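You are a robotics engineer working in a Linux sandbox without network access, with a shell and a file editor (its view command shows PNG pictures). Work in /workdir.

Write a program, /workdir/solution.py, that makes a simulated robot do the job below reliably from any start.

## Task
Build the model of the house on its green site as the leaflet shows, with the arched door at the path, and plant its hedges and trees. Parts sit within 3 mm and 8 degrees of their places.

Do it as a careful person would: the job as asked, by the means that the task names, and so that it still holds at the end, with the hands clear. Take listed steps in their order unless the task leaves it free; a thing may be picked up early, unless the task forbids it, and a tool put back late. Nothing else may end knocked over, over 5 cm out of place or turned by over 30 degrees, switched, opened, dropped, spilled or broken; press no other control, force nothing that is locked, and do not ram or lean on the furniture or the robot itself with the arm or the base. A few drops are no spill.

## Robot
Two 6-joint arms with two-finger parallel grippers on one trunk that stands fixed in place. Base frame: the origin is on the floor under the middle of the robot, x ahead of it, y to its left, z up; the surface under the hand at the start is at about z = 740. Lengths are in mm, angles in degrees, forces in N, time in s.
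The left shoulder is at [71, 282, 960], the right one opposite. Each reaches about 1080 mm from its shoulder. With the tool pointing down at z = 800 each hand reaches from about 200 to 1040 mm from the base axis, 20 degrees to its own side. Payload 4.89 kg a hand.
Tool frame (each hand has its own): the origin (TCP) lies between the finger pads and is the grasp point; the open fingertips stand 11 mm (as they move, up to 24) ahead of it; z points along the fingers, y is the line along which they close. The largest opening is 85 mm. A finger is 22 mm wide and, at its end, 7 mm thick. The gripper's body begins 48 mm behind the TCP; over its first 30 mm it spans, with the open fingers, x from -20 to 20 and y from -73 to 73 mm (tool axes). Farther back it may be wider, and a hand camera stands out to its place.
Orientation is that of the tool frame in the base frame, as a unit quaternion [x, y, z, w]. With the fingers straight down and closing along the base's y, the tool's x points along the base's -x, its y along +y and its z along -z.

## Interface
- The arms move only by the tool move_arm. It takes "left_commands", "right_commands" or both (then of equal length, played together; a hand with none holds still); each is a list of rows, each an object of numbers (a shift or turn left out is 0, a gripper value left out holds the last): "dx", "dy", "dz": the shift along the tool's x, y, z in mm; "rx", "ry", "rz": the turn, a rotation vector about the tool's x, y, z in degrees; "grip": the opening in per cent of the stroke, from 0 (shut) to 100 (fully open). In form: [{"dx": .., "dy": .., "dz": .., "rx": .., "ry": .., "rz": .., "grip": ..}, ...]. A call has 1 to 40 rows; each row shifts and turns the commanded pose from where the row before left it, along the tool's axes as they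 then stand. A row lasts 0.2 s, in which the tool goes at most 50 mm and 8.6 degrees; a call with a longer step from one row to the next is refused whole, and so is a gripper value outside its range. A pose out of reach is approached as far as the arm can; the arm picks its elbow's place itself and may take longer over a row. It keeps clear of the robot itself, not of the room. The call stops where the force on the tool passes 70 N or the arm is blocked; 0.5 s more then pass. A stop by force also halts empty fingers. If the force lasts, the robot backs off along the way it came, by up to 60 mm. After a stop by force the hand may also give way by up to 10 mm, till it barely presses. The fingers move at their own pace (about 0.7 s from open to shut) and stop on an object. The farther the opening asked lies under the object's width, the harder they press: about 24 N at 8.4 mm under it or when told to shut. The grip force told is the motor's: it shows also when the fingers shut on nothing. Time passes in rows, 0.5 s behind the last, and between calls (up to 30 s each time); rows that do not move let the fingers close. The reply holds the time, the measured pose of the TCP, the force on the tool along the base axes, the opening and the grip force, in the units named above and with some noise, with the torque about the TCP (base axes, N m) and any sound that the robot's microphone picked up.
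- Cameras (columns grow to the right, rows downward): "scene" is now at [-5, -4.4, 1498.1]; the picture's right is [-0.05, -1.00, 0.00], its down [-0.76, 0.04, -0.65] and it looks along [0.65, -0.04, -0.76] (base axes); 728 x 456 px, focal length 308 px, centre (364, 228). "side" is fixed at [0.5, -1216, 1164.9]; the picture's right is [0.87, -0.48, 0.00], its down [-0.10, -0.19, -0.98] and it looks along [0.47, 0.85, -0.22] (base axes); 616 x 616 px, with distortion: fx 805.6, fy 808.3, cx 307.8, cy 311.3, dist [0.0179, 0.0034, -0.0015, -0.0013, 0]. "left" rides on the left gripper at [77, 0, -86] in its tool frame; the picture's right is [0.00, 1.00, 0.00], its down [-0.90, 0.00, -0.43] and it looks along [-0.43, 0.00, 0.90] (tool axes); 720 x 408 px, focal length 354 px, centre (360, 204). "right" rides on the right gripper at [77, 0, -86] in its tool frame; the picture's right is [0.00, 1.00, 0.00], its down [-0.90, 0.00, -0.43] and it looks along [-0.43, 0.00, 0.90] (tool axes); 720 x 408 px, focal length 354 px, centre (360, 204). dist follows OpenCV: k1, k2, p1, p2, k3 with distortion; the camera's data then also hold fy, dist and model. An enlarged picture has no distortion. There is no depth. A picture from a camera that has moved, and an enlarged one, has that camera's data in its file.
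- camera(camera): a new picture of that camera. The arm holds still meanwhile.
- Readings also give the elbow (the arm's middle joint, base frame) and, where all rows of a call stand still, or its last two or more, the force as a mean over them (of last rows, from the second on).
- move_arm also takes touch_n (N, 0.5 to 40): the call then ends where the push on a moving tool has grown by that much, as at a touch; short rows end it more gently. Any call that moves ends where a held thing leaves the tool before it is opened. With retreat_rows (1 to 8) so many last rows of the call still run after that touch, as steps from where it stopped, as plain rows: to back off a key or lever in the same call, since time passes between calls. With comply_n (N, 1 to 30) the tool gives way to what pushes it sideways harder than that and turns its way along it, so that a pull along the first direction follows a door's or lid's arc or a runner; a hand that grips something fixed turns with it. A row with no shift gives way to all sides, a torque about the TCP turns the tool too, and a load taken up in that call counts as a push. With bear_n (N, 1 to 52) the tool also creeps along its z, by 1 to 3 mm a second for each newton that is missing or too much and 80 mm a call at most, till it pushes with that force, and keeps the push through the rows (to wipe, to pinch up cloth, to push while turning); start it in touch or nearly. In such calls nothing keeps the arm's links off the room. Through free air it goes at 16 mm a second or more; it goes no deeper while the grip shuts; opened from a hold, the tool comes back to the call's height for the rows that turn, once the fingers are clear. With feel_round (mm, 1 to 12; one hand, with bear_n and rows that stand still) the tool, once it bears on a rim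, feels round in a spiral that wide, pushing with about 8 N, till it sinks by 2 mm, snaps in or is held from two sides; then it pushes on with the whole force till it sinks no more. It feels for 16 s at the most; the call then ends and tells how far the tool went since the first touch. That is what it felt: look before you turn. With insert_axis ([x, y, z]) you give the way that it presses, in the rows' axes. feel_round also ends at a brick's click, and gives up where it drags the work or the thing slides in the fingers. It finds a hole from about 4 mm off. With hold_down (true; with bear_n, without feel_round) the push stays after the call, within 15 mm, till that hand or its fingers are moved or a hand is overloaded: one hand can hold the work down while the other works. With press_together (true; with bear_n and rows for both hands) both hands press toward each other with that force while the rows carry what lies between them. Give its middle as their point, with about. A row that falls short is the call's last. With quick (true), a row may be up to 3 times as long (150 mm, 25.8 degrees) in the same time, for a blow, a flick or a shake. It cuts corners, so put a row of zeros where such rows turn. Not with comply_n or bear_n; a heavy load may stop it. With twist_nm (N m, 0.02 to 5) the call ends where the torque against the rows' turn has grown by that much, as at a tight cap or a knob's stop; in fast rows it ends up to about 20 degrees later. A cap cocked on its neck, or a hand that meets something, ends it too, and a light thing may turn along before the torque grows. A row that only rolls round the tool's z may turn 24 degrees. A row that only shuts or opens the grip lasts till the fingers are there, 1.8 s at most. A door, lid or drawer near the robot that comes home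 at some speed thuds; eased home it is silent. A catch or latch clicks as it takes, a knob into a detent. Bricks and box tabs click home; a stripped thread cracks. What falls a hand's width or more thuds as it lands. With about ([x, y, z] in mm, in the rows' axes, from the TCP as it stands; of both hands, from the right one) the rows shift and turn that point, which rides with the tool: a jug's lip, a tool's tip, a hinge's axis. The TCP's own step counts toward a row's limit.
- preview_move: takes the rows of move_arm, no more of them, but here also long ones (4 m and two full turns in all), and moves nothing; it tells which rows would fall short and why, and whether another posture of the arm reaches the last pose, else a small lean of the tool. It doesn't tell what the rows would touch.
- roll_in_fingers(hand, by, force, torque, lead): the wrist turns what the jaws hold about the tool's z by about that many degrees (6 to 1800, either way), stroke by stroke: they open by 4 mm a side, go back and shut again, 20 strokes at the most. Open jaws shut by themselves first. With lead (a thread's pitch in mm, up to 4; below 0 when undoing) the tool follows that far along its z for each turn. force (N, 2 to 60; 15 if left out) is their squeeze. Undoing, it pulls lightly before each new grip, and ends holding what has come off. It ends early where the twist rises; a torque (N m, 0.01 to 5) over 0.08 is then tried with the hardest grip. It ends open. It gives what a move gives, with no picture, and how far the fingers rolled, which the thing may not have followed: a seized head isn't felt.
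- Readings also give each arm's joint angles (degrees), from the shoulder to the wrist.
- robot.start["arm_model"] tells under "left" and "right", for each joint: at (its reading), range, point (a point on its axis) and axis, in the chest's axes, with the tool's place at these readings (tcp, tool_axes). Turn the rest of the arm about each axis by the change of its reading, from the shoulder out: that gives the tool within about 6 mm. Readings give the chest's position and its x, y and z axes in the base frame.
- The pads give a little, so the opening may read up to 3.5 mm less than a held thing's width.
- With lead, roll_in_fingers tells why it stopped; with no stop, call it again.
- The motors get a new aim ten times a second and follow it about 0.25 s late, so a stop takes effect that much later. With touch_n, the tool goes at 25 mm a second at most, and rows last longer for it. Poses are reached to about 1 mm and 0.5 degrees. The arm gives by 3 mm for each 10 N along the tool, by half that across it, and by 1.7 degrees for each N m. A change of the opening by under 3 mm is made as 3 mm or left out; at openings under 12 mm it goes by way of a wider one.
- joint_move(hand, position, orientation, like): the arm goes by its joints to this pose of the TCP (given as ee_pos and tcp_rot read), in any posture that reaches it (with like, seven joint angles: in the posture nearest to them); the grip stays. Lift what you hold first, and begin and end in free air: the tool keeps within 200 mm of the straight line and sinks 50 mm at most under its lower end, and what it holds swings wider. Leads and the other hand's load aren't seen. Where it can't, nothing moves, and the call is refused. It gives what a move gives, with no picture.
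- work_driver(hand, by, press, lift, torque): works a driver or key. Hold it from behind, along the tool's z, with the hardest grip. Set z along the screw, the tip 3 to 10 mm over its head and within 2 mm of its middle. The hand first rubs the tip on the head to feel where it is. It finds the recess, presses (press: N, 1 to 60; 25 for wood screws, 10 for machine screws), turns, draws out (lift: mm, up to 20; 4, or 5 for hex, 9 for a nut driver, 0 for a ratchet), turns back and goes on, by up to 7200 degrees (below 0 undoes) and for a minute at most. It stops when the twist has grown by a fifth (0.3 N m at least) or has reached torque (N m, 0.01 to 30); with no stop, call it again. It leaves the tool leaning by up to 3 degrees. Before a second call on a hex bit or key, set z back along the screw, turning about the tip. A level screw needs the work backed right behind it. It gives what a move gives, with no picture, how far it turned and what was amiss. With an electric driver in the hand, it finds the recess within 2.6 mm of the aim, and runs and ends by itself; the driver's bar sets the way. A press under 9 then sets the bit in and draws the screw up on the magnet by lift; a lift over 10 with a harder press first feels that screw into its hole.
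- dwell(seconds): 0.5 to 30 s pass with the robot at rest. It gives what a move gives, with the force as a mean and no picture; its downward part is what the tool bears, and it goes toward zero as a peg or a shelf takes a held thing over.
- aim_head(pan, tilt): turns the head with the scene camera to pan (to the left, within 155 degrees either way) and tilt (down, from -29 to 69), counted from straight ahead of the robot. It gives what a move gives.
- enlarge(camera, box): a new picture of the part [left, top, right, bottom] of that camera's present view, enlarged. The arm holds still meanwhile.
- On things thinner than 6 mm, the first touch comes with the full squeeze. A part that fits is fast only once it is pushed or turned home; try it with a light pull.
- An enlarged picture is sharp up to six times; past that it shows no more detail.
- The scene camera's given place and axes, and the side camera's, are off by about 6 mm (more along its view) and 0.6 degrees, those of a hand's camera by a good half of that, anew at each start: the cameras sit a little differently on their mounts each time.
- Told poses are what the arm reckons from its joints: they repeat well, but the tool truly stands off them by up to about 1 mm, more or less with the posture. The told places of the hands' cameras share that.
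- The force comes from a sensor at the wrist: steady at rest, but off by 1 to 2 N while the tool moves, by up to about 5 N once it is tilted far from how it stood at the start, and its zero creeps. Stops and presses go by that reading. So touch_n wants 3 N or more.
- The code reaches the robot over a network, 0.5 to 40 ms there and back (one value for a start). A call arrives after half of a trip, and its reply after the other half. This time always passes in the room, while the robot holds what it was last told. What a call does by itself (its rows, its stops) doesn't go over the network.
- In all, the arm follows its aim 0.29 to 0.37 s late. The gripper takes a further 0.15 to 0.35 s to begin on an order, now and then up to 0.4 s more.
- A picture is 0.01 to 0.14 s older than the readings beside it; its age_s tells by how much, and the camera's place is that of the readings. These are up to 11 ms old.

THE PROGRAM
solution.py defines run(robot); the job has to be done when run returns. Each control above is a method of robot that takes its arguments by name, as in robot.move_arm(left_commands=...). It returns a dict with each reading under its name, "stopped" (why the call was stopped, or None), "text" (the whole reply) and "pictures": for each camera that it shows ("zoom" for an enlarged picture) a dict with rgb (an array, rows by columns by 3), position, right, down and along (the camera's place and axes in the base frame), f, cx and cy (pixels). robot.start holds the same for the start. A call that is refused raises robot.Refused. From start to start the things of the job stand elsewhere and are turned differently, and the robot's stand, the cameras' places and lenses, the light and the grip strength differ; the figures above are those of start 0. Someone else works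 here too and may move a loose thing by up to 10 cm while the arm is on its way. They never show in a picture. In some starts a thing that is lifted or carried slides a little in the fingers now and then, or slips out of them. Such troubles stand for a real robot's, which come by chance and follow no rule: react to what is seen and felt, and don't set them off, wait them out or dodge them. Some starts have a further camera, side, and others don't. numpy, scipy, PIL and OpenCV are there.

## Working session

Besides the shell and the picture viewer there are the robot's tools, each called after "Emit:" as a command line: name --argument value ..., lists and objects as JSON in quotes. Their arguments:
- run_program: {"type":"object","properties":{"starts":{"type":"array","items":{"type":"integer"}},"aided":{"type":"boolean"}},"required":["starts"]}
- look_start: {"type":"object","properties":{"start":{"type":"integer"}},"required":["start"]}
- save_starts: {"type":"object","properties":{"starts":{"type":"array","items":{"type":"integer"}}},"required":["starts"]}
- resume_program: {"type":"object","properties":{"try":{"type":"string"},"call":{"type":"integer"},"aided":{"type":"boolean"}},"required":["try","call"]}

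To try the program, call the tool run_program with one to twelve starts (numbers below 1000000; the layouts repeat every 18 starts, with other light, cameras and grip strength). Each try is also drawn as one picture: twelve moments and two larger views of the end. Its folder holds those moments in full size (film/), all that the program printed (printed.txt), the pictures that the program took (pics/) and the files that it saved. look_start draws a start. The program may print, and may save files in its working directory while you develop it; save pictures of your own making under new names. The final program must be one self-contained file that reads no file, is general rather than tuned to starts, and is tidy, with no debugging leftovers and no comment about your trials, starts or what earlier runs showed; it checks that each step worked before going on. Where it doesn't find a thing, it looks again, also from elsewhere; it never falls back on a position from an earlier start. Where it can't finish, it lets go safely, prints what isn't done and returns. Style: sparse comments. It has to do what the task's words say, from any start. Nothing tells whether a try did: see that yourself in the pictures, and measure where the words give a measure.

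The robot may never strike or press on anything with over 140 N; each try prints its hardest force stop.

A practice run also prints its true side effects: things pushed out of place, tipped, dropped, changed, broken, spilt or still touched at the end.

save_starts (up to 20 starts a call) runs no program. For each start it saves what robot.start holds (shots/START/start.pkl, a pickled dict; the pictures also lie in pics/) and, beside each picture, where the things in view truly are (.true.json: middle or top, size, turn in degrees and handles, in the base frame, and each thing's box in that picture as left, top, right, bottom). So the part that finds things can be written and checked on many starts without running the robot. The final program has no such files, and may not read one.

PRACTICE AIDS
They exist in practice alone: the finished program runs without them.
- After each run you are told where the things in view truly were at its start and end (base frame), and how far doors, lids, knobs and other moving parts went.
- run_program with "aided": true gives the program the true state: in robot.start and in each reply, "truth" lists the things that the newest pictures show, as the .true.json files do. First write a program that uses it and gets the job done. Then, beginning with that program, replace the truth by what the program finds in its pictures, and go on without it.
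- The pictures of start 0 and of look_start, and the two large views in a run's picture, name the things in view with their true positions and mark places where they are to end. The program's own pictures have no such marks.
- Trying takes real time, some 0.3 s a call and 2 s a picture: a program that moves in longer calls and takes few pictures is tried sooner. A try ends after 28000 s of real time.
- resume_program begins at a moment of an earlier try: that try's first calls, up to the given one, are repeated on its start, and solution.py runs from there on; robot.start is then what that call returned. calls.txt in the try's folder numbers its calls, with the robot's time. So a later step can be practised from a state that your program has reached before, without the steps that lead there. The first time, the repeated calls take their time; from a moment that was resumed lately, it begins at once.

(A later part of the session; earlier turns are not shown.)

```bash
cd /workdir; ls; cat build.sh; wc -l src/*.py; cat src/a_core.py
```

```text
build.sh
cal7.pkl
cal7b.pkl
colours.pkl
dev.py
dimfit.py
exp_base.py
explore_base.py
fit2.py
fit3.py
fit3h.py
fit_site.py
lib.py
m1.py
m2.py
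m3.py
pics
runs
shots
solution.py
src
start0
t.py
tools.py
v
x_collect.py
#!/bin/bash
# usage: build.sh [extra file]
cd /workdir; cat src/[a-z]_*.py $1 > solution.py; cat src/[a-z]_*.py > lib.py
  511 src/a_core.py
  143 src/b_models.py
   67 src/b_parts.py
  140 src/c_find.py
  134 src/d_arms.py
  995 total
"""Builds the house model: finds each part by fitting its 3D shape to pictures, then sets it in by sight and touch."""
import copy
import itertools
from functools import cached_property, lru_cache

import cv2
import numpy as np
from scipy.spatial import ConvexHull, cKDTree
from scipy.spatial.transform import Rotation

X, Y, Z = np.eye(3)


# ---------------------------------------------------------------- poses

def unit(v):
    v = np.asarray(v, float)
    return v / np.maximum(np.linalg.norm(v, axis=-1, keepdims=True), 1e-12)


def shift(*v):
    T = np.eye(4)
    T[:3, 3] = v[0] if len(v) == 1 else v
    return T


def turn(axis, degrees):
    T = np.eye(4)
    T[:3, :3] = cv2.Rodrigues(unit(axis) * np.radians(degrees))[0]
    return T


def inv(T):
    out = np.eye(4)
    out[:3, :3] = T[:3, :3].T
    out[:3, 3] = -T[:3, :3].T @ T[:3, 3]
    return out


def apply(T, points):
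    return np.asarray(points, float) @ T[:3, :3].T + T[:3, 3]


def twist(T):
    """Shift in mm and rotation vector in degrees."""
    return np.r_[T[:3, 3], Rotation.from_matrix(T[:3, :3]).as_rotvec(degrees=True)]


def untwist(v):
    T = shift(v[:3])
    T[:3, :3] = cv2.Rodrigues(np.radians(v[3:]))[0]
    return T


def gap(A, B):
    v = twist(inv(A) @ B)
    return np.linalg.norm(v[:3]), np.linalg.norm(v[3:])


def angle(a, b):
    return np.degrees(np.arccos(np.clip(unit(a) @ unit(b), -1, 1)))


def align(a, b):
    """The smallest rotation that takes direction a to b."""
    axis = np.cross(a, b)
    return turn(axis if np.linalg.norm(axis) > 1e-9 else np.cross(a, [0.3, 0.5, 0.8]), angle(a, b))


def heading(v):
    return np.degrees(np.arctan2(v[1], v[0]))


def placed(T, point):
    out = T.copy()
    out[:3, 3] = point
    return out


class Frame:
    """A pose that a fit may adjust, given relative to its parent."""

    def __init__(self, T=None, parent=None):
        self.T = np.eye(4) if T is None else T.copy()
        self.parent = parent

    @property
    def world(self):
        return self.T if self.parent is None else self.parent.world @ self.T

    def chain(self):
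        return [self] + (self.parent.chain() if self.parent else [])


# ---------------------------------------------------------------- shapes

def hull_planes(points):
    return np.unique(ConvexHull(points).equations.round(5), axis=0)


def corners(x, y, z):
    return np.array(list(itertools.product(x, y, z)), float)


def span(middle, size):
    return middle - size / 2, middle + size / 2


class Shape:
    """Convex solids that hide things, edge points to fit, and coloured surface points."""

    def __init__(self):
        self.solids = []
        self.edges = np.zeros((0, 14))  # point, direction, two face normals, sharp, number
        self.skin = np.zeros((0, 6))  # point, normal
        self.paint = np.zeros(0, 'U8')

    def solid(self, points):
        points = np.asarray(points, float)
        middle = (points.min(0) + points.max(0)) / 2
        self.solids.append((hull_planes(points), middle, np.linalg.norm(points - middle, axis=1).max(), points))
        return self

    def edge(self, a, b, n1, n2=None, sharp=True, trim=1.0, joined=False):
        a, b = np.asarray(a, float), np.asarray(b, float)
        length = np.linalg.norm(b - a)
        trim = min(trim, length / 3)
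        count = max(1, int(round(length - 2 * trim)))
        at = (trim + (np.arange(count) + 0.5) * (length - 2 * trim) / count) / length
        number = self.edges[-1, 13] + (not joined) if len(self.edges) else 0
        rest = np.r_[unit(b - a), unit(n1), unit(n1 if n2 is None else n2), sharp, number]
        self.edges = np.vstack([self.edges, np.c_[a + at[:, None] * (b - a), np.tile(rest, (count, 1))]])
        return self

    def outline(self, points, normal, closed=True):
        points = list(points)
        for a, b in zip(points, points[1:] + points[:1] * closed):
            self.edge(a, b, normal)
        return self

    def rect(self, x, y, z):
        return self.outline([(x[0], y[0], z), (x[1], y[0], z), (x[1], y[1], z), (x[0], y[1], z)], Z)

    def ring(self, x, y, z, r, n1=Z, side=None):
        for k in range(24):
            a, b, m = (np.array([np.cos(t), np.sin(t), 0]) for t in (np.array([0, 1, 0.5]) + k) * np.pi / 12)
            n2 = None if side is None else m * side[0] + Z * side[1]
            self.edge((x, y, z) + a * r * 1.005, (x, y, z) + b * r * 1.005, n1, n2, trim=0, joined=k > 0)
        return self

    def dots(self, points, normals, colour):
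        points = np.reshape(points, (-1, 3))
        if colour:
            self.skin = np.vstack([self.skin, np.c_[points, np.broadcast_to(normals, points.shape)]])
            self.paint = np.r_[self.paint, [colour] * len(points)]
        return self

    def patch(self, x, y, z, normal, colour):
        def spread(lo, hi):
            count = int(np.clip((hi - lo) // 6, 1, 7))
            return lo + (np.arange(count) + 0.5) * (hi - lo) / count
        return self.dots(corners(spread(*x), spread(*y), spread(*z)), normal, colour)

    def box(self, x, y, z, colour=None, foot=True):
        limits = np.array([x, y, z], float)
        self.solid(corners(x, y, z))
        for k in range(3):
            i, j = (k + 1) % 3, (k + 2) % 3
            for si, sj in itertools.product((0, 1), repeat=2):
                a = limits[:, 0].copy()
                a[i], a[j] = limits[i, si], limits[j, sj]
                b = a.copy()
                b[k] = limits[k, 1]
                if foot or b[2] > limits[2, 0]:
                    self.edge(a, b, np.eye(3)[i] * (2 * si - 1), np.eye(3)[j] * (2 * sj - 1))
            for side in (0, 1):
                face = limits.copy()
                face[k] = limits[k, side]
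                self.patch(*face, np.eye(3)[k] * (2 * side - 1), colour)
        return self

    def lathe(self, profile, colour=None, rims=(True, True)):
        """A convex body of revolution about z from (z, radius) pairs."""
        t = np.arange(36) * np.pi / 18
        out = np.c_[np.cos(t), np.sin(t), 0 * t]
        self.solid([d * r + Z * z for z, r in profile for d in out[::3]])
        for (z0, r0), (z1, r1) in zip(profile, profile[1:]):
            normals = unit((out + np.roll(out, 1, 0)) / 2 * (z1 - z0) + Z * (r0 - r1))
            for k, d in enumerate(out):
                self.edge(d * r0 + Z * z0, d * r1 + Z * z1, normals[k], normals[(k + 1) % 36], False, 0.6, k > 0)
            count = max(1, int((z1 - z0) // 8))
            for f in (np.arange(count) + 0.5) / count:
                self.dots(out[::4] * (r0 + f * (r1 - r0)) + Z * (z0 + f * (z1 - z0)), normals[::4], colour)
        for wanted, (z, r), normal in zip(rims, (profile[0], profile[-1]), (-Z, Z)):
            if wanted:
                self.ring(0, 0, z, r, normal, (1, 0))
                self.dots((0, 0, z), normal, colour)
        return self

    @cached_property
    def hull(self):
        return np.vstack([solid[3] for solid in self.solids])

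    @cached_property
    def middle(self):
        return (self.hull.min(0) + self.hull.max(0)) / 2

    @cached_property
    def radius(self):
        return np.linalg.norm(self.hull - self.middle, axis=1).max()

    @cached_property
    def cloud(self):
        """Points along the edges of the solids."""
        out = []
        for _, _, radius, points in self.solids:
            for i, j in {tuple(sorted(p)) for face in ConvexHull(points).simplices for p in itertools.combinations(face, 2)}:
                count = int(np.linalg.norm(points[i] - points[j]) / max(4, radius / 12)) + 2
                out.append(np.linspace(points[i], points[j], count))
        out = np.vstack(out)
        return out[np.unique((out / 2).round(), axis=0, return_index=True)[1]]

    def distance(self, points, limit):
        """The least distance of the points from the solids, negative inside; limit at the most."""
        for planes, middle, radius, _ in self.solids:
            to = points - middle
            near = points[np.einsum('ij,ij->i', to, to) < (radius + max(limit, 0)) ** 2]
            if len(near):
                limit = min(limit, (near @ planes[:, :3].T + planes[:, 3]).max(1).min())
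        return limit


class Body(Frame):
    def __init__(self, shape, T=None, parent=None):
        super().__init__(T, parent)
        self.shape = shape

    @property
    def middle(self):
        return apply(self.world, self.shape.middle)


def clearance(shape, T, bodies, limit=10.0):
    """The least gap between a shape at T and the bodies; limit at the most."""
    for body in bodies:
        other, to_other = body.shape, inv(body.world) @ T
        if np.linalg.norm(apply(to_other, shape.middle) - other.middle) < shape.radius + other.radius + limit:
            limit = other.distance(apply(to_other, shape.cloud), limit)
            limit = shape.distance(apply(inv(to_other), other.cloud), limit)
    return limit


def hidden(points, eye, bodies, skip=0.7):
    """Which of the points are hidden from the eye by the bodies."""
    out = np.zeros(len(points), bool)
    ways = eye - points
    far = np.linalg.norm(ways, axis=1)
    ways = ways / far[:, None]
    for body in bodies:
        W = body.world
        p, d = apply(inv(W), points), ways @ W[:3, :3]
        for planes, middle, radius, _ in body.shape.solids:
            to = middle - p
            along = (to * d).sum(1)
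            near = np.flatnonzero(((to * to).sum(1) - along ** 2 < radius ** 2) & (along > -radius) & ~out)
            if len(near):
                height = p[near] @ planes[:, :3].T + planes[:, 3] + 0.15
                rate = d[near] @ planes[:, :3].T
                t = -height / np.where(np.abs(rate) < 1e-9, 1e-9, rate)
                enter = np.maximum(np.where(rate <= -1e-9, t, -np.inf).max(1), skip)
                leave = np.minimum(np.where(rate > -1e-9, t, np.inf).min(1), far[near])
                out[near[leave > enter]] = True
    return out


# ---------------------------------------------------------------- pictures

# Log red and log blue over green against white, their spreads, and the range of log brightness.
PAINTS = {
    'lawn': (-0.26, -0.76, 0.14, 0.22, -0.9, 0.4), 'white': (0.04, 0.0, 0.13, 0.13, -0.75, 0.6),
    'stone': (0.14, -0.03, 0.15, 0.11, -1.6, 0.0), 'rust': (0.8, -0.73, 0.25, 0.28, -2.1, 0.2),
    'blue': (-0.28, 0.38, 0.2, 0.18, -1.9, 0.2), 'tan': (0.22, -0.37, 0.13, 0.16, -1.3, 0.4),
    'brick': (1.1, -0.3, 0.3, 0.25, -2.1, 0.2), 'leaf': (-0.22, -0.66, 0.22, 0.27, -3.0, -0.35),
    'slate': (0.15, 0.08, 0.11, 0.11, -2.3, -0.6), 'bark': (0.55, -0.3, 0.35, 0.35, -3.5, -1.0),
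    'dark': (0.15, 0.0, 0.6, 0.6, -4.5, -1.2),
}


class Mount(Frame):
    """How a camera truly sits, and what white looks like to it."""
    white = np.array([0.06, -0.13])


class View:
    """One picture; its camera is the told pose, then a slack of its own, then the mount's correction."""

    def __init__(self, picture, mount, covers=()):
        axes = np.c_[picture['right'], picture['down'], picture['along']]
        self.told = shift(picture['position'])
        self.told[:3, :3] = Rotation.from_matrix(axes).as_matrix()
        self.slack = Frame(self.told)
        self.mount = mount
        self.f, self.centre = float(picture['f']), np.array([picture['cx'], picture['cy']], float)
        self.rgb = np.ascontiguousarray(np.asarray(picture['rgb'])[:, :, :3])
        self.covers = list(covers)
        self.cache = {}

    @property
    def size(self):
        return np.array(self.rgb.shape[1::-1])

    @property
    def world(self):
        return self.slack.T @ self.mount.T

    @property
    def eye(self):
        return self.world[:3, 3]

    def project(self, points):
        q = apply(inv(self.world), points)
        return self.centre + self.f * q[..., :2] / np.maximum(q[..., 2:], 1.0)

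    def inside(self, uv, margin=2):
        return ((uv > margin) & (uv < self.size - margin)).all(-1)

    def rays(self, uv):
        q = (np.asarray(uv, float) - self.centre) / self.f
        return np.concatenate([q, np.ones_like(q[..., :1])], -1) @ self.world[:3, :3].T

    def ground(self, uv, z):
        rays = self.rays(uv)
        return self.eye + rays * (z - self.eye[2]) / np.minimum(rays[..., 2:], -1e-6)

    def cached(self, key, make):
        if key not in self.cache:
            self.cache[key] = make()
        return self.cache[key]

    @property
    def smooth(self):
        return self.cached('smooth', lambda: cv2.GaussianBlur(self.rgb.astype(np.float32), (0, 0), 0.7))

    @property
    def grain(self):
        def measure():
            step = (self.smooth[:, 2:] - self.smooth[:, :-2])[::3, ::3] / 2
            return max(0.4, float(np.median(np.linalg.norm(step, axis=-1))))
        return self.cached('grain', measure)

    @property
    def tones(self):
        def measure():
            r, g, b = np.log(self.smooth + 4).transpose(2, 0, 1)
            light = np.maximum(r, np.maximum(g, b))
            return np.dstack([r - g, b - g, light - np.percentile(light[::4, ::4], 90)])
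        return self.cached('tones', measure)

    def likeness(self, paint):
        """How much each pixel looks like the paint, from 0 to 1."""
        def measure():
            *middle, sr, sb, low, high = PAINTS[paint]
            off = (self.tones[..., :2] - self.mount.white - middle) / (sr, sb)
            light = self.tones[..., 2]
            misfit = (off ** 2).sum(-1) + (np.maximum(0, np.maximum(low - light, light - high)) / 0.2) ** 2
            return (1 / (1 + (misfit / 2) ** 2)).astype(np.float32)
        return self.cached((paint, *self.mount.white), measure)

    @property
    def ridges(self):
        """For eight directions: how clear an edge facing that way lies within a pixel."""
        def measure():
            gx, gy = (cv2.Sobel(self.smooth, -1, *d, scale=1 / 8) for d in ((1, 0), (0, 1)))
            xx, yy, xy = (cv2.GaussianBlur(a.sum(-1), (0, 0), 0.7) for a in (gx * gx, gy * gy, gx * gy))
            facing = np.arctan2(2 * xy, xx - yy) / 2
            strength = np.hypot(2 * xy, xx - yy) ** 0.5
            clear = np.clip((strength - 1.3 * self.grain) / (1.5 * self.grain + 0.025 * self.smooth.max(-1)), 0, 1)
            return np.stack([cv2.dilate(clear * np.cos(facing - k * np.pi / 8) ** 8, np.ones((3, 3))) for k in range(8)]).astype(np.float32)
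        return self.cached('ridges', measure)

    def scale(self, point):
        """Pixels to the millimetre at a point."""
        return self.f / max(1.0, (point - self.eye) @ self.world[:3, 2])

    def shrunk(self, by):
        steps = int(round(2 * np.log2(max(by, 1))))

        def make():
            small, factor = copy.copy(self), 2 ** (-steps / 2)
            small.rgb = cv2.resize(self.rgb, None, fx=factor, fy=factor, interpolation=cv2.INTER_AREA)
            small.f, small.centre, small.cache = self.f * factor, self.centre * factor, {'grain': max(0.5, self.grain * 0.8)}
            return small
        return self.cached(steps, make) if steps else self

    def skin(self, body, others=()):
        """The body's visible coloured points in the picture, and their paints."""
        W = body.world
        points, normals = apply(W, body.shape.skin[:, :3]), body.shape.skin[:, 3:] @ W[:3, :3].T
        uv = self.project(points)
        keep = np.flatnonzero(self.inside(uv) & ((normals * unit(self.eye - points)).sum(1) > 0.2))
        keep = keep[~hidden(points[keep], self.eye, [body, *others, *self.covers], 2.5)]
        return uv[keep], body.shape.paint[keep]

    def sample(self, image, uv):
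        flat = (uv.reshape(-1, 2) - 0.5).astype(np.float32)
        flat = np.pad(flat, ((0, -len(flat) % 1024), (0, 0))).reshape(-1, 1024, 2)
        got = cv2.remap(image, flat, None, cv2.INTER_LINEAR, borderMode=cv2.BORDER_REPLICATE)
        return got.reshape(-1, *image.shape[2:])[:uv.size // 2].reshape(uv.shape[:-1] + image.shape[2:])

    def outline(self, body, others=(), spacing=5.0, apart=2.5):
        """The body's visible edge points: in its own frame, in the picture, their normals there, and edge numbers."""
        W, e = body.world, body.shape.edges
        to_eye = apply(inv(W), self.eye) - e[:, :3]
        first, second = (to_eye * e[:, 6:9]).sum(1) > 0, (to_eye * e[:, 9:12]).sum(1) > 0
        e = e[np.where(e[:, 12] > 0, first | second, first ^ second)]
        uv = self.project(apply(W, e[:, :3]))
        keep = self.inside(uv, 4)
        e, uv = e[keep], uv[keep]
        along = unit(self.project(apply(W, e[:, :3] + 0.1 * e[:, 3:6])) - uv)
        cell = np.floor(uv / min(spacing, 2.5)).astype(np.int64)
        keep = np.unique(e[:, 13].astype(np.int64) * 1000000 + cell[:, 0] * 1000 + cell[:, 1], return_index=True)[1]
        covers = [body] + [b for b in list(others) + self.covers if b is not body]
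        keep = keep[~hidden(apply(W, e[keep, :3]), self.eye, covers)]
        e, uv, along = e[keep], uv[keep], along[keep]
        keep = np.ones(len(e), bool)
        if apart and len(e):
            i, j = cKDTree(uv).query_pairs(apart + 1.5, output_type='ndarray').T
            across = np.abs(along[i, 0] * (uv[j] - uv[i])[:, 1] - along[i, 1] * (uv[j] - uv[i])[:, 0])
            crowded = (e[i, 13] != e[j, 13]) & (np.abs((along[i] * along[j]).sum(1)) > 0.9) & (across > 0.6) & (across < apart)
            keep[i[crowded]] = keep[j[crowded]] = False
        e, uv, along = e[keep], uv[keep], along[keep]
        cell = np.floor(uv / spacing).astype(np.int64)
        keep = np.unique(e[:, 13].astype(np.int64) * 1000000 + cell[:, 0] * 1000 + cell[:, 1], return_index=True)[1]
        return e[keep, :3], uv[keep], along[keep] @ [[0, 1], [-1, 0]], e[keep, 13]

    def steps(self, uv, normals, reach, count=3):
        """Offsets along the normals to the strongest colour steps near each point, and their strengths."""
        s = np.arange(-int(reach) - 2, int(reach) + 3)
        along = normals @ [[0, -1], [1, 0]]
        grid = uv[:, None, None] + s[:, None, None] * normals[:, None, None] + np.array([-1.8, -0.6, 0.6, 1.8])[:, None] * along[:, None, None]
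        profile = self.sample(self.smooth, grid).mean(2)
        slope = np.linalg.norm(profile[:, 2:] - profile[:, :-2], axis=-1) / 2
        left, mid, right = slope[:, :-2], slope[:, 1:-1], slope[:, 2:]
        peak = np.where((mid >= left) & (mid > right) & (mid > 1.7 * self.grain), mid, 0)
        peak[peak < 0.15 * peak.max(1, keepdims=True)] = 0
        offset = s[2:-2] + 0.5 * (left - right) / np.minimum(left - 2 * mid + right, -1e-6)
        best = np.argsort(-peak, 1)[:, :count]
        strength = np.take_along_axis(peak, best, 1) / self.grain
        return np.where(strength > 0, np.take_along_axis(offset, best, 1), 1e3), strength


class Result:
    def __init__(self):
        self.seen = {}  # (view, body): points looked for, points found
        self.spread = {}  # frame: covariance of its twist

    def share(self, body=None, view=None):
        rows = [n for (v, b), n in self.seen.items() if body in (None, b) and view in (None, v)]
        return sum(n[1] for n in rows) / max(1, sum(n[0] for n in rows))

    def found(self, body=None, view=None):
        return sum(n[1] for (v, b), n in self.seen.items() if body in (None, b) and view in (None, v))


def fit(pairs, free, others=(), reaches=(8, 4, 2.5), spacing=5.0):
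    """Moves the free frames till the edges of each (view, body) pair lie on the picture's.

    free maps a frame to how far its twist may stray: six deviations, or a 6 x 6 information matrix.
    """
    frames = list(free)
    starts = [f.T.copy() for f in frames]
    stiffness = [np.diag(np.asarray(s, float) ** -2) if np.ndim(s) == 1 else s for s in free.values()]
    size = 6 * len(frames)
    H = np.eye(size)
    result = Result()
    for reach in reaches:
        marks = []
        for view, body in pairs:
            points, uv, normals, _ = view.outline(body, others, spacing)
            if len(points):
                marks.append((view, body, points, uv, normals) + view.steps(uv, normals, reach + 1))
        for round_ in range(6):
            scale = max(0.7, reach * 0.6 * 0.75 ** round_)
            H, g = np.zeros((size, size)), np.zeros(size)
            for view, body, points, uv, normals, offsets, strength in marks:
                P, C = apply(body.world, points), view.world
                q = apply(inv(C), P)
                misses = ((view.project(P) - uv) * normals).sum(1)[:, None] - offsets
                like = np.minimum(strength / 6, 1) * (strength / np.maximum(strength[:, :1], 1e-6)) ** 0.3 / (1 + (misses / scale) ** 2) ** 2
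                pick = like.argmax(1)[:, None]
                miss, weight = np.take_along_axis(misses, pick, 1)[:, 0], np.take_along_axis(like, pick, 1)[:, 0]
                pull = np.c_[normals, -(normals * q[:, :2]).sum(1) / q[:, 2]] * (view.f / q[:, 2:]) @ C[:3, :3].T
                J = np.zeros((len(P), size))
                links = [(f, f.world, 1) for f in body.chain()] + [(view.slack, view.slack.T, -1), (view.mount, C, -1)]
                for frame, W, sign in links:
                    if frame in free:
                        local = sign * pull @ W[:3, :3]
                        k = 6 * frames.index(frame)
                        J[:, k:k + 6] += np.c_[local, np.radians(np.cross(apply(inv(W), P), local))]
                H += J.T @ (J * weight[:, None])
                g += J.T @ (weight * np.clip(miss, -50, 50))
                result.seen[view, body] = len(P), int((np.abs(misses).min(1) < 1.3).sum())
            for k, (frame, start, K) in enumerate(zip(frames, starts, stiffness)):
                H[6 * k:6 * k + 6, 6 * k:6 * k + 6] += K
                g[6 * k:6 * k + 6] += K @ twist(inv(start) @ frame.T)
            if frames:
                for frame, step in zip(frames, np.linalg.solve(H, -g).reshape(-1, 6)):
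                    frame.T = frame.T @ untwist(step)
    covariance = np.linalg.inv(H) if frames else H
    result.spread = {f: covariance[6 * k:6 * k + 6, 6 * k:6 * k + 6] for k, f in enumerate(frames)}
    return result
```

```bash
cd /workdir; cat src/b_models.py src/b_parts.py
```

```text
# ---------------------------------------------------------------- the gripper

DOWN = turn(Y, 180)
CAMERA = shift(77, 0, -86) @ turn(Y, -25.5) @ turn(Z, 90)


def tip(opening):
    """How far the fingertips stand ahead of the TCP."""
    return np.sqrt(57.5 ** 2 - (opening / 2 - 5.7) ** 2) - 33


@lru_cache(None)
def gripper(opening, grow=0.0):
    shape, half, end = Shape(), opening / 2, tip(opening)
    for side in (-1, 1):
        def block(x, y, z):
            return corners((-x - grow, x + grow), np.multiply(y, side), z)
        pad = (half - grow / 2, half + 7 + grow)
        shape.solid(np.r_[block(11, pad, (end - 37.5, end - 2.5)), block(8.5, pad, (end + grow,))])
        shape.solid(block(7, (half + 6, half + 12.5 + grow), (end - 40, end - 6.5 + grow)))
        shape.solid(np.r_[block(13, (half + 1, half + 14), (end - 38,)), block(14, (half + 31 + grow,), (end - 44,)),
                          block(17, (62 + opening / 7,), (-60, -70 - opening / 4)), block(20, (6, 40), (-80,))])
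    shape.solid(np.r_[corners((-20, 20), (-20, 20), (-48,)), corners((-20, 20), (-41, 41), (-78, -101))])
    ring = np.array([[np.cos(t), np.sin(t), 0] for t in np.arange(8) * np.pi / 4])
    shape.solid(np.r_[ring * 40 - Z * 100, ring * 42 - Z * 142, ring * 50 - Z * 200])
    shape.solid(corners((-54, -29), (-17, 17), (-121, -82)))
    if not grow:
        shape.solid(np.r_[corners((64, 92), (-14, 14), (-82,)), corners((38, 100), (-14, 14), (-103, -123))])
    return shape


# ---------------------------------------------------------------- the kit

BOARD, TABLE = -22, -34
STANDS = [(x, 242, 140) for x in (63, 20, -23, -66)] + [(x, 384, 95) for x in (63, 20, -23, -66)] + [(-109, 384, 60)]
COLUMN_HOLES = [(-184.5, 406), (-184.5, 354)]
RACK_HOLES = [(x, -415.6) for x in (5.4, -74.6, -154.6)]


def grooved(shape, z):
    return shape.rect(span(0, 108.5), span(0, 140.5), z).rect(span(0, 95.5), span(0, 127.5), z)


def site_shape():
    """The site's own frame lies on its top, in the middle of the house, with x away from the path."""
    shape = grooved(Shape().box((-145, 75), (-160, 140), (BOARD, 0)), 0)
    shape.rect(span(0, 56.5), span(38, 22.5), 0).rect(span(0, 60.5), span(-18, 6.5), 0)
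    floor = [(-145, -44.2), (-96.2, -44.2), (-96.2, -78.2), (62.3, -78.2), (62.3, 78.2), (-96.2, 78.2), (-96.2, -1.9), (-145, -1.9)]
    shape.outline([(x, y, 0) for x, y in floor], Z, closed=False)
    for y in (75, -100):
        shape.rect(span(-127, 16.5), span(y, 70.5), 0)
    for x, y in ((-84, 60), (-84, -60), (35, 112), (40, -122), (-45, -122)):
        shape.ring(x, y, 0, 3.6)
    shape.patch((-105, 70), (-155, -85), (0, 0), Z, 'lawn').patch((-105, 70), (85, 135), (0, 0), Z, 'lawn')
    return shape.patch((-92, -60), (-50, 50), (0, 0), Z, 'white').patch((-42, 42), (-8, 20), (0, 0), Z, 'white')


def tray_shape():
    """The board that the site lies on, with the stands for the parts."""
    shape = Shape().box((-240, 90), (-460, 440), (TABLE, BOARD))
    for x, y, length in STANDS:
        shape.box(span(x, 17.5), span(y, length + 8), (BOARD, -11.3))
    return shape.box((-195.5, -173.5), (340, 420), (BOARD, -7.2)).box((-170, 20.5), (-427.7, -403.5), (BOARD, -7.2))


def wall_shape(length, height, colour, panes=(), arches=()):
    shape = Shape().box(span(0, length), (-3, 3), (0, height))
    u, z = corners(np.linspace(3 - length / 2, length / 2 - 3, length // 9), (0,), np.linspace(3, height - 3, 8)).T[::2]
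    plain = np.ones(len(u), bool)
    for (u0, u1, z0, z1), side in itertools.product(list(panes) + list(arches), (-1, 1)):
        y, r = 3 * side, (u1 - u0) / 2
        if (u0, u1, z0, z1) in arches:
            top = [(u0 + r + r * np.cos(t), y, z1 - r + r * np.sin(t)) for t in np.linspace(0, np.pi, 7)]
        else:
            top = [(u1, y, z1), (u0, y, z1)]
        shape.outline([(u0, y, z0), (u1, y, z0)] + top, Y * side)
        shape.dots(corners((u0 + r / 2, u1 - r / 2), (2 * side,), (0.6 * z0 + 0.4 * z1,)), Y * side, 'dark')
        plain &= (np.abs(u - u0 - r) > r + 1.5) | (z < z0 - 1.5) | (z > z1 + 1.5)
    for side in (-1, 1):
        shape.dots(np.c_[u, 0 * u + 3 * side, z][plain][::2], Y * side, colour)
        shape.patch(span(side * length / 2, 0), (0, 0), (8, height), X * side, colour)
    return shape.patch(span(0, length), (0, 0), (height, height), Z, colour)


def glazing(*bands):
    return [span(u, 22) + band for u in (-27, 0, 27) for band in bands]


def stairs_shape():
    shape, heights = Shape(), [0] + list(range(13, 56, 7))
    profile = [(-28, 0, 0)]
    for k in range(7):
        x = 8 * k - 28
        shape.solid(corners((x, 28), (-11, 11), heights[k:k + 2]))
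        profile += [(x, 0, heights[k + 1]), (x + 8, 0, heights[k + 1])]
        shape.dots((x + 4, 0, heights[k + 1]), Z, 'tan').dots((x, 0, heights[k + 1] - 3.5), -X, 'tan')
        shape.dots((28, 0, heights[k + 1] - 3.5), X, 'tan').dots((x + 4, 0, 0), -Z, 'tan')
        for side in (-1, 1):
            shape.dots(corners((x + 4,), (11 * side,), (5, heights[k + 1] - 4)), Y * side, 'tan')
    profile = np.array(profile + [(28, 0, 0)], float)
    ends = np.roll(profile, -1, 0)
    normals = np.cross(ends - profile, Y)
    for k, (a, b) in enumerate(zip(profile, ends)):
        shape.edge(a - 11 * Y, a + 11 * Y, normals[k - 1], normals[k])
        for side in (-1, 1):
            shape.edge(a + 11 * side * Y, b + 11 * side * Y, normals[k], Y * side)
    return shape


def canopy_shape():
    shape = grooved(Shape().box((-96, 60), (-76, 76), (6, 15.5)), 15.5).box((-29, 5), (-11, 11), (15.5, 51), 'tan')
    shape.patch((-92, -58), (-72, 72), (15.5, 15.5), Z, 'white').patch((-44, 44), (-60, 60), (15.5, 15.5), Z, 'white')
    return shape.solid(corners((-47, 47), (-63, 63), (0, 6)))


def roof_shape():
    shape = Shape().box((-60, 60), (-76, 76), (6, 15), 'slate').box((-14, 14), (-18, 18), (15, 33))
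    shape.rect(span(27.8, 18.7), span(45.9, 18.7), 15)
    for y in (-8, 8):
        shape.rect((-10.8, 10.8), span(y, 13.5), 33).dots(corners((-5, 5), (y,), (33,)), Z, 'dark')
    return shape.solid(corners((-47, 47), (-63, 63), (0, 6)))


def hedge_shape():
    ridge = [(-34.3, -5, 23.5), (34.3, -5, 23.5), (34.3, 5, 23.5), (-34.3, 5, 23.5)]
    shape = Shape().box((-35, 35), (-8, 8), (0, 20), 'leaf').solid(np.r_[corners((-35, 35), (-8, 8), (20,)), ridge])
    return shape.outline(ridge, Z).patch((-34, 34), (0, 0), (23.5, 23.5), Z, 'leaf')


def pegged(colour=None):
    return Shape().lathe([(0, 2.4), (1.7, 3.5), (11, 3.5)], colour, (True, False))


def column_shape():
    shape = pegged().lathe([(11, 7), (15, 7)], 'white').lathe([(15, 5), (66, 5)], 'white', (False, False))
    return shape.lathe([(66, 7), (69, 7)], 'white')


def tree_shape(crown):
    shape = pegged('bark').lathe([(11, 6.5), (13.5, 6.5), (16.6, 3.5)], 'bark', (True, False))
    return shape.lathe([(16.6, 3.5), (crown[0][0], 3.5)], 'bark', (False, False)).lathe(crown, 'leaf', (False, False))


# ---------------------------------------------------------------- the parts

class Kind:
    """A sort of part, with its origin in the middle of its foot and z up.

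    order: how many turns about z look alike (0: round); rests: the directions that can point down;
    pinches: (point, closing axis, width, cost); foot: the size of a square-edged foot; depth: how far it goes in.
    """

    def __init__(self, name, shape, order, rests, pinches, depth, foot=None):
        self.name, self.shape, self.order, self.depth, self.foot = name, shape, order, depth, foot
        self.rests = [unit(r) for r in rests]
        self.pinches = [(np.array(p, float), axis, width, cost) for p, axis, width, cost in pinches]
        self.alike = [turn(Z, a) for a in np.arange(0, 360, 360 / (order or 24))]

    def miss(self, T, goal):
        """How far, in mm and degrees, the part at T is from the goal."""
        far = np.linalg.norm(apply(T, self.shape.middle * Z) - apply(goal, self.shape.middle * Z))
        return far, min(gap(T @ S, goal)[1] for S in self.alike) if self.order else angle(T[:3, 2], goal[:3, 2])


def wall(name, length, height, colour, panes=(), arches=()):
    pinches = [((u, 0, height - 13), Y, 6, abs(u) / 4) for u in (0, -15, 15)]
    rests = [-Z, Y, -Y] if arches else [-Z, Y]
    return Kind(name, wall_shape(length, height, colour, panes, arches), 1 if arches else 2, rests, pinches, 7, (length, 6))


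def tree(name, crown, pinches, lying):
    return Kind(name, tree_shape(crown), 0, [-Z, lying], pinches, 11)


PARTITION = wall('partition', 60, 58, 'tan', [(-8, 8, 9, 46)])
STONE = wall('stone wall', 140, 66, 'stone', [(-46, -24, 30, 50), (24, 46, 30, 50)])
ARCHED = wall('arched wall', 140, 66, 'white', arches=[(-41, -19, 21, 56.5), (10, 38, 9, 58.5)])
TALL_GLAZED = wall('tall glazed wall', 95, 66, 'blue', glazing((12, 47), (51, 60)))
SHORT_WHITE = wall('short white wall', 95, 66, 'white', [(-15, 15, 28, 52)])
LONG_SLATTED = wall('long slatted wall', 140, 54, 'rust')
LOW_GLAZED = wall('low glazed wall', 95, 54, 'blue', glazing((18, 36), (40, 48)))
SHORT_SLATTED = wall('short slatted wall', 95, 54, 'rust')
STAIRS = Kind('staircase', stairs_shape(), 1, [-Z, Y, -Y, X, (-7, 0, 8)],
              [((10, 0, 32), Y, 22, 0), ((8, 0, 22), Y, 22, 1), ((0, 0, 6), X, 56, 12)], 6)
COLUMN = Kind('column', column_shape(), 0, [-Z, X, Z], [((0, 0, 67.5), Y, 14, 0), ((0, 0, 40), Y, 10, 2)], 11)
CANOPY = Kind('canopy floor', canopy_shape(), 1, [-Z], [((-12, 0, 37), Y, 22, 0), ((-12, 0, 37), X, 34, 3)], 6)
ROOF = Kind('roof', roof_shape(), 1, [-Z], [((0, 0, 24), X, 28, 0), ((0, 0, 24), Y, 36, 0)], 6)
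CHIMNEY = Kind('chimney', Shape().box((-9, 9), (-9, 9), (0, 36), 'brick').lathe([(36, 4.9), (44, 4.25)], None, (False, True)),
               4, [-Z, X], [((0, 0, 26), Y, 18, 0)], 6)
HEDGE = Kind('hedge', hedge_shape(), 2, [-Z, Y, Z],
             [((u, 0, 14), Y, 16, abs(u) / 3) for u in (0, -12, 12, -22, 22)] + [((0, 0, 14), X, 70, 10)], 6, (70, 16))
ROUND_TREE = tree('round tree', [(31, 5), (41.5, 16.9), (52, 19.5), (62, 18.5), (70.5, 12.1), (74, 2)],
                  [((0, 0, 53), Y, 38.5, 0)], (0.945, 0, -0.33))
CYPRESS = tree('cypress', [(17.5, 2.5), (31, 10.85), (51, 10.9), (75, 6.9), (92, 1)], [((0, 0, 46), Y, 21.6, 0)], X)

# The leaflet's order: the kind, what it stands on, and its place there (x, y, height of the rim, turn).
LEAFLET = [
    (PARTITION, None, (0, -18, 0, 0)), (STAIRS, None, (0, 38, 0, 0)),
    (STONE, None, (51, 0, 0, 90)), (ARCHED, None, (-51, 0, 0, -90)),
    (TALL_GLAZED, None, (0, -67, 0, 0)), (SHORT_WHITE, None, (0, 67, 0, 0)),
    (COLUMN, None, (-84, -60, 0, 0)), (COLUMN, None, (-84, 60, 0, 0)),
    (CANOPY, None, (0, 0, 59, 0)),
    (LONG_SLATTED, CANOPY, (51, 0, 15.5, 90)), (LONG_SLATTED, CANOPY, (-51, 0, 15.5, 90)),
    (LOW_GLAZED, CANOPY, (0, -67, 15.5, 0)), (SHORT_SLATTED, CANOPY, (0, 67, 15.5, 0)),
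    (ROOF, CANOPY, (0, 0, 62.5, 0)), (CHIMNEY, ROOF, (27.8, 45.9, 15, 0)),
    (CYPRESS, None, (-45, -122, 0, 0)), (ROUND_TREE, None, (35, 112, 0, 0)), (ROUND_TREE, None, (40, -122, 0, 0)),
    (HEDGE, None, (-127, 75, 0, 90)), (HEDGE, None, (-127, -100, 0, 90)),
]
```

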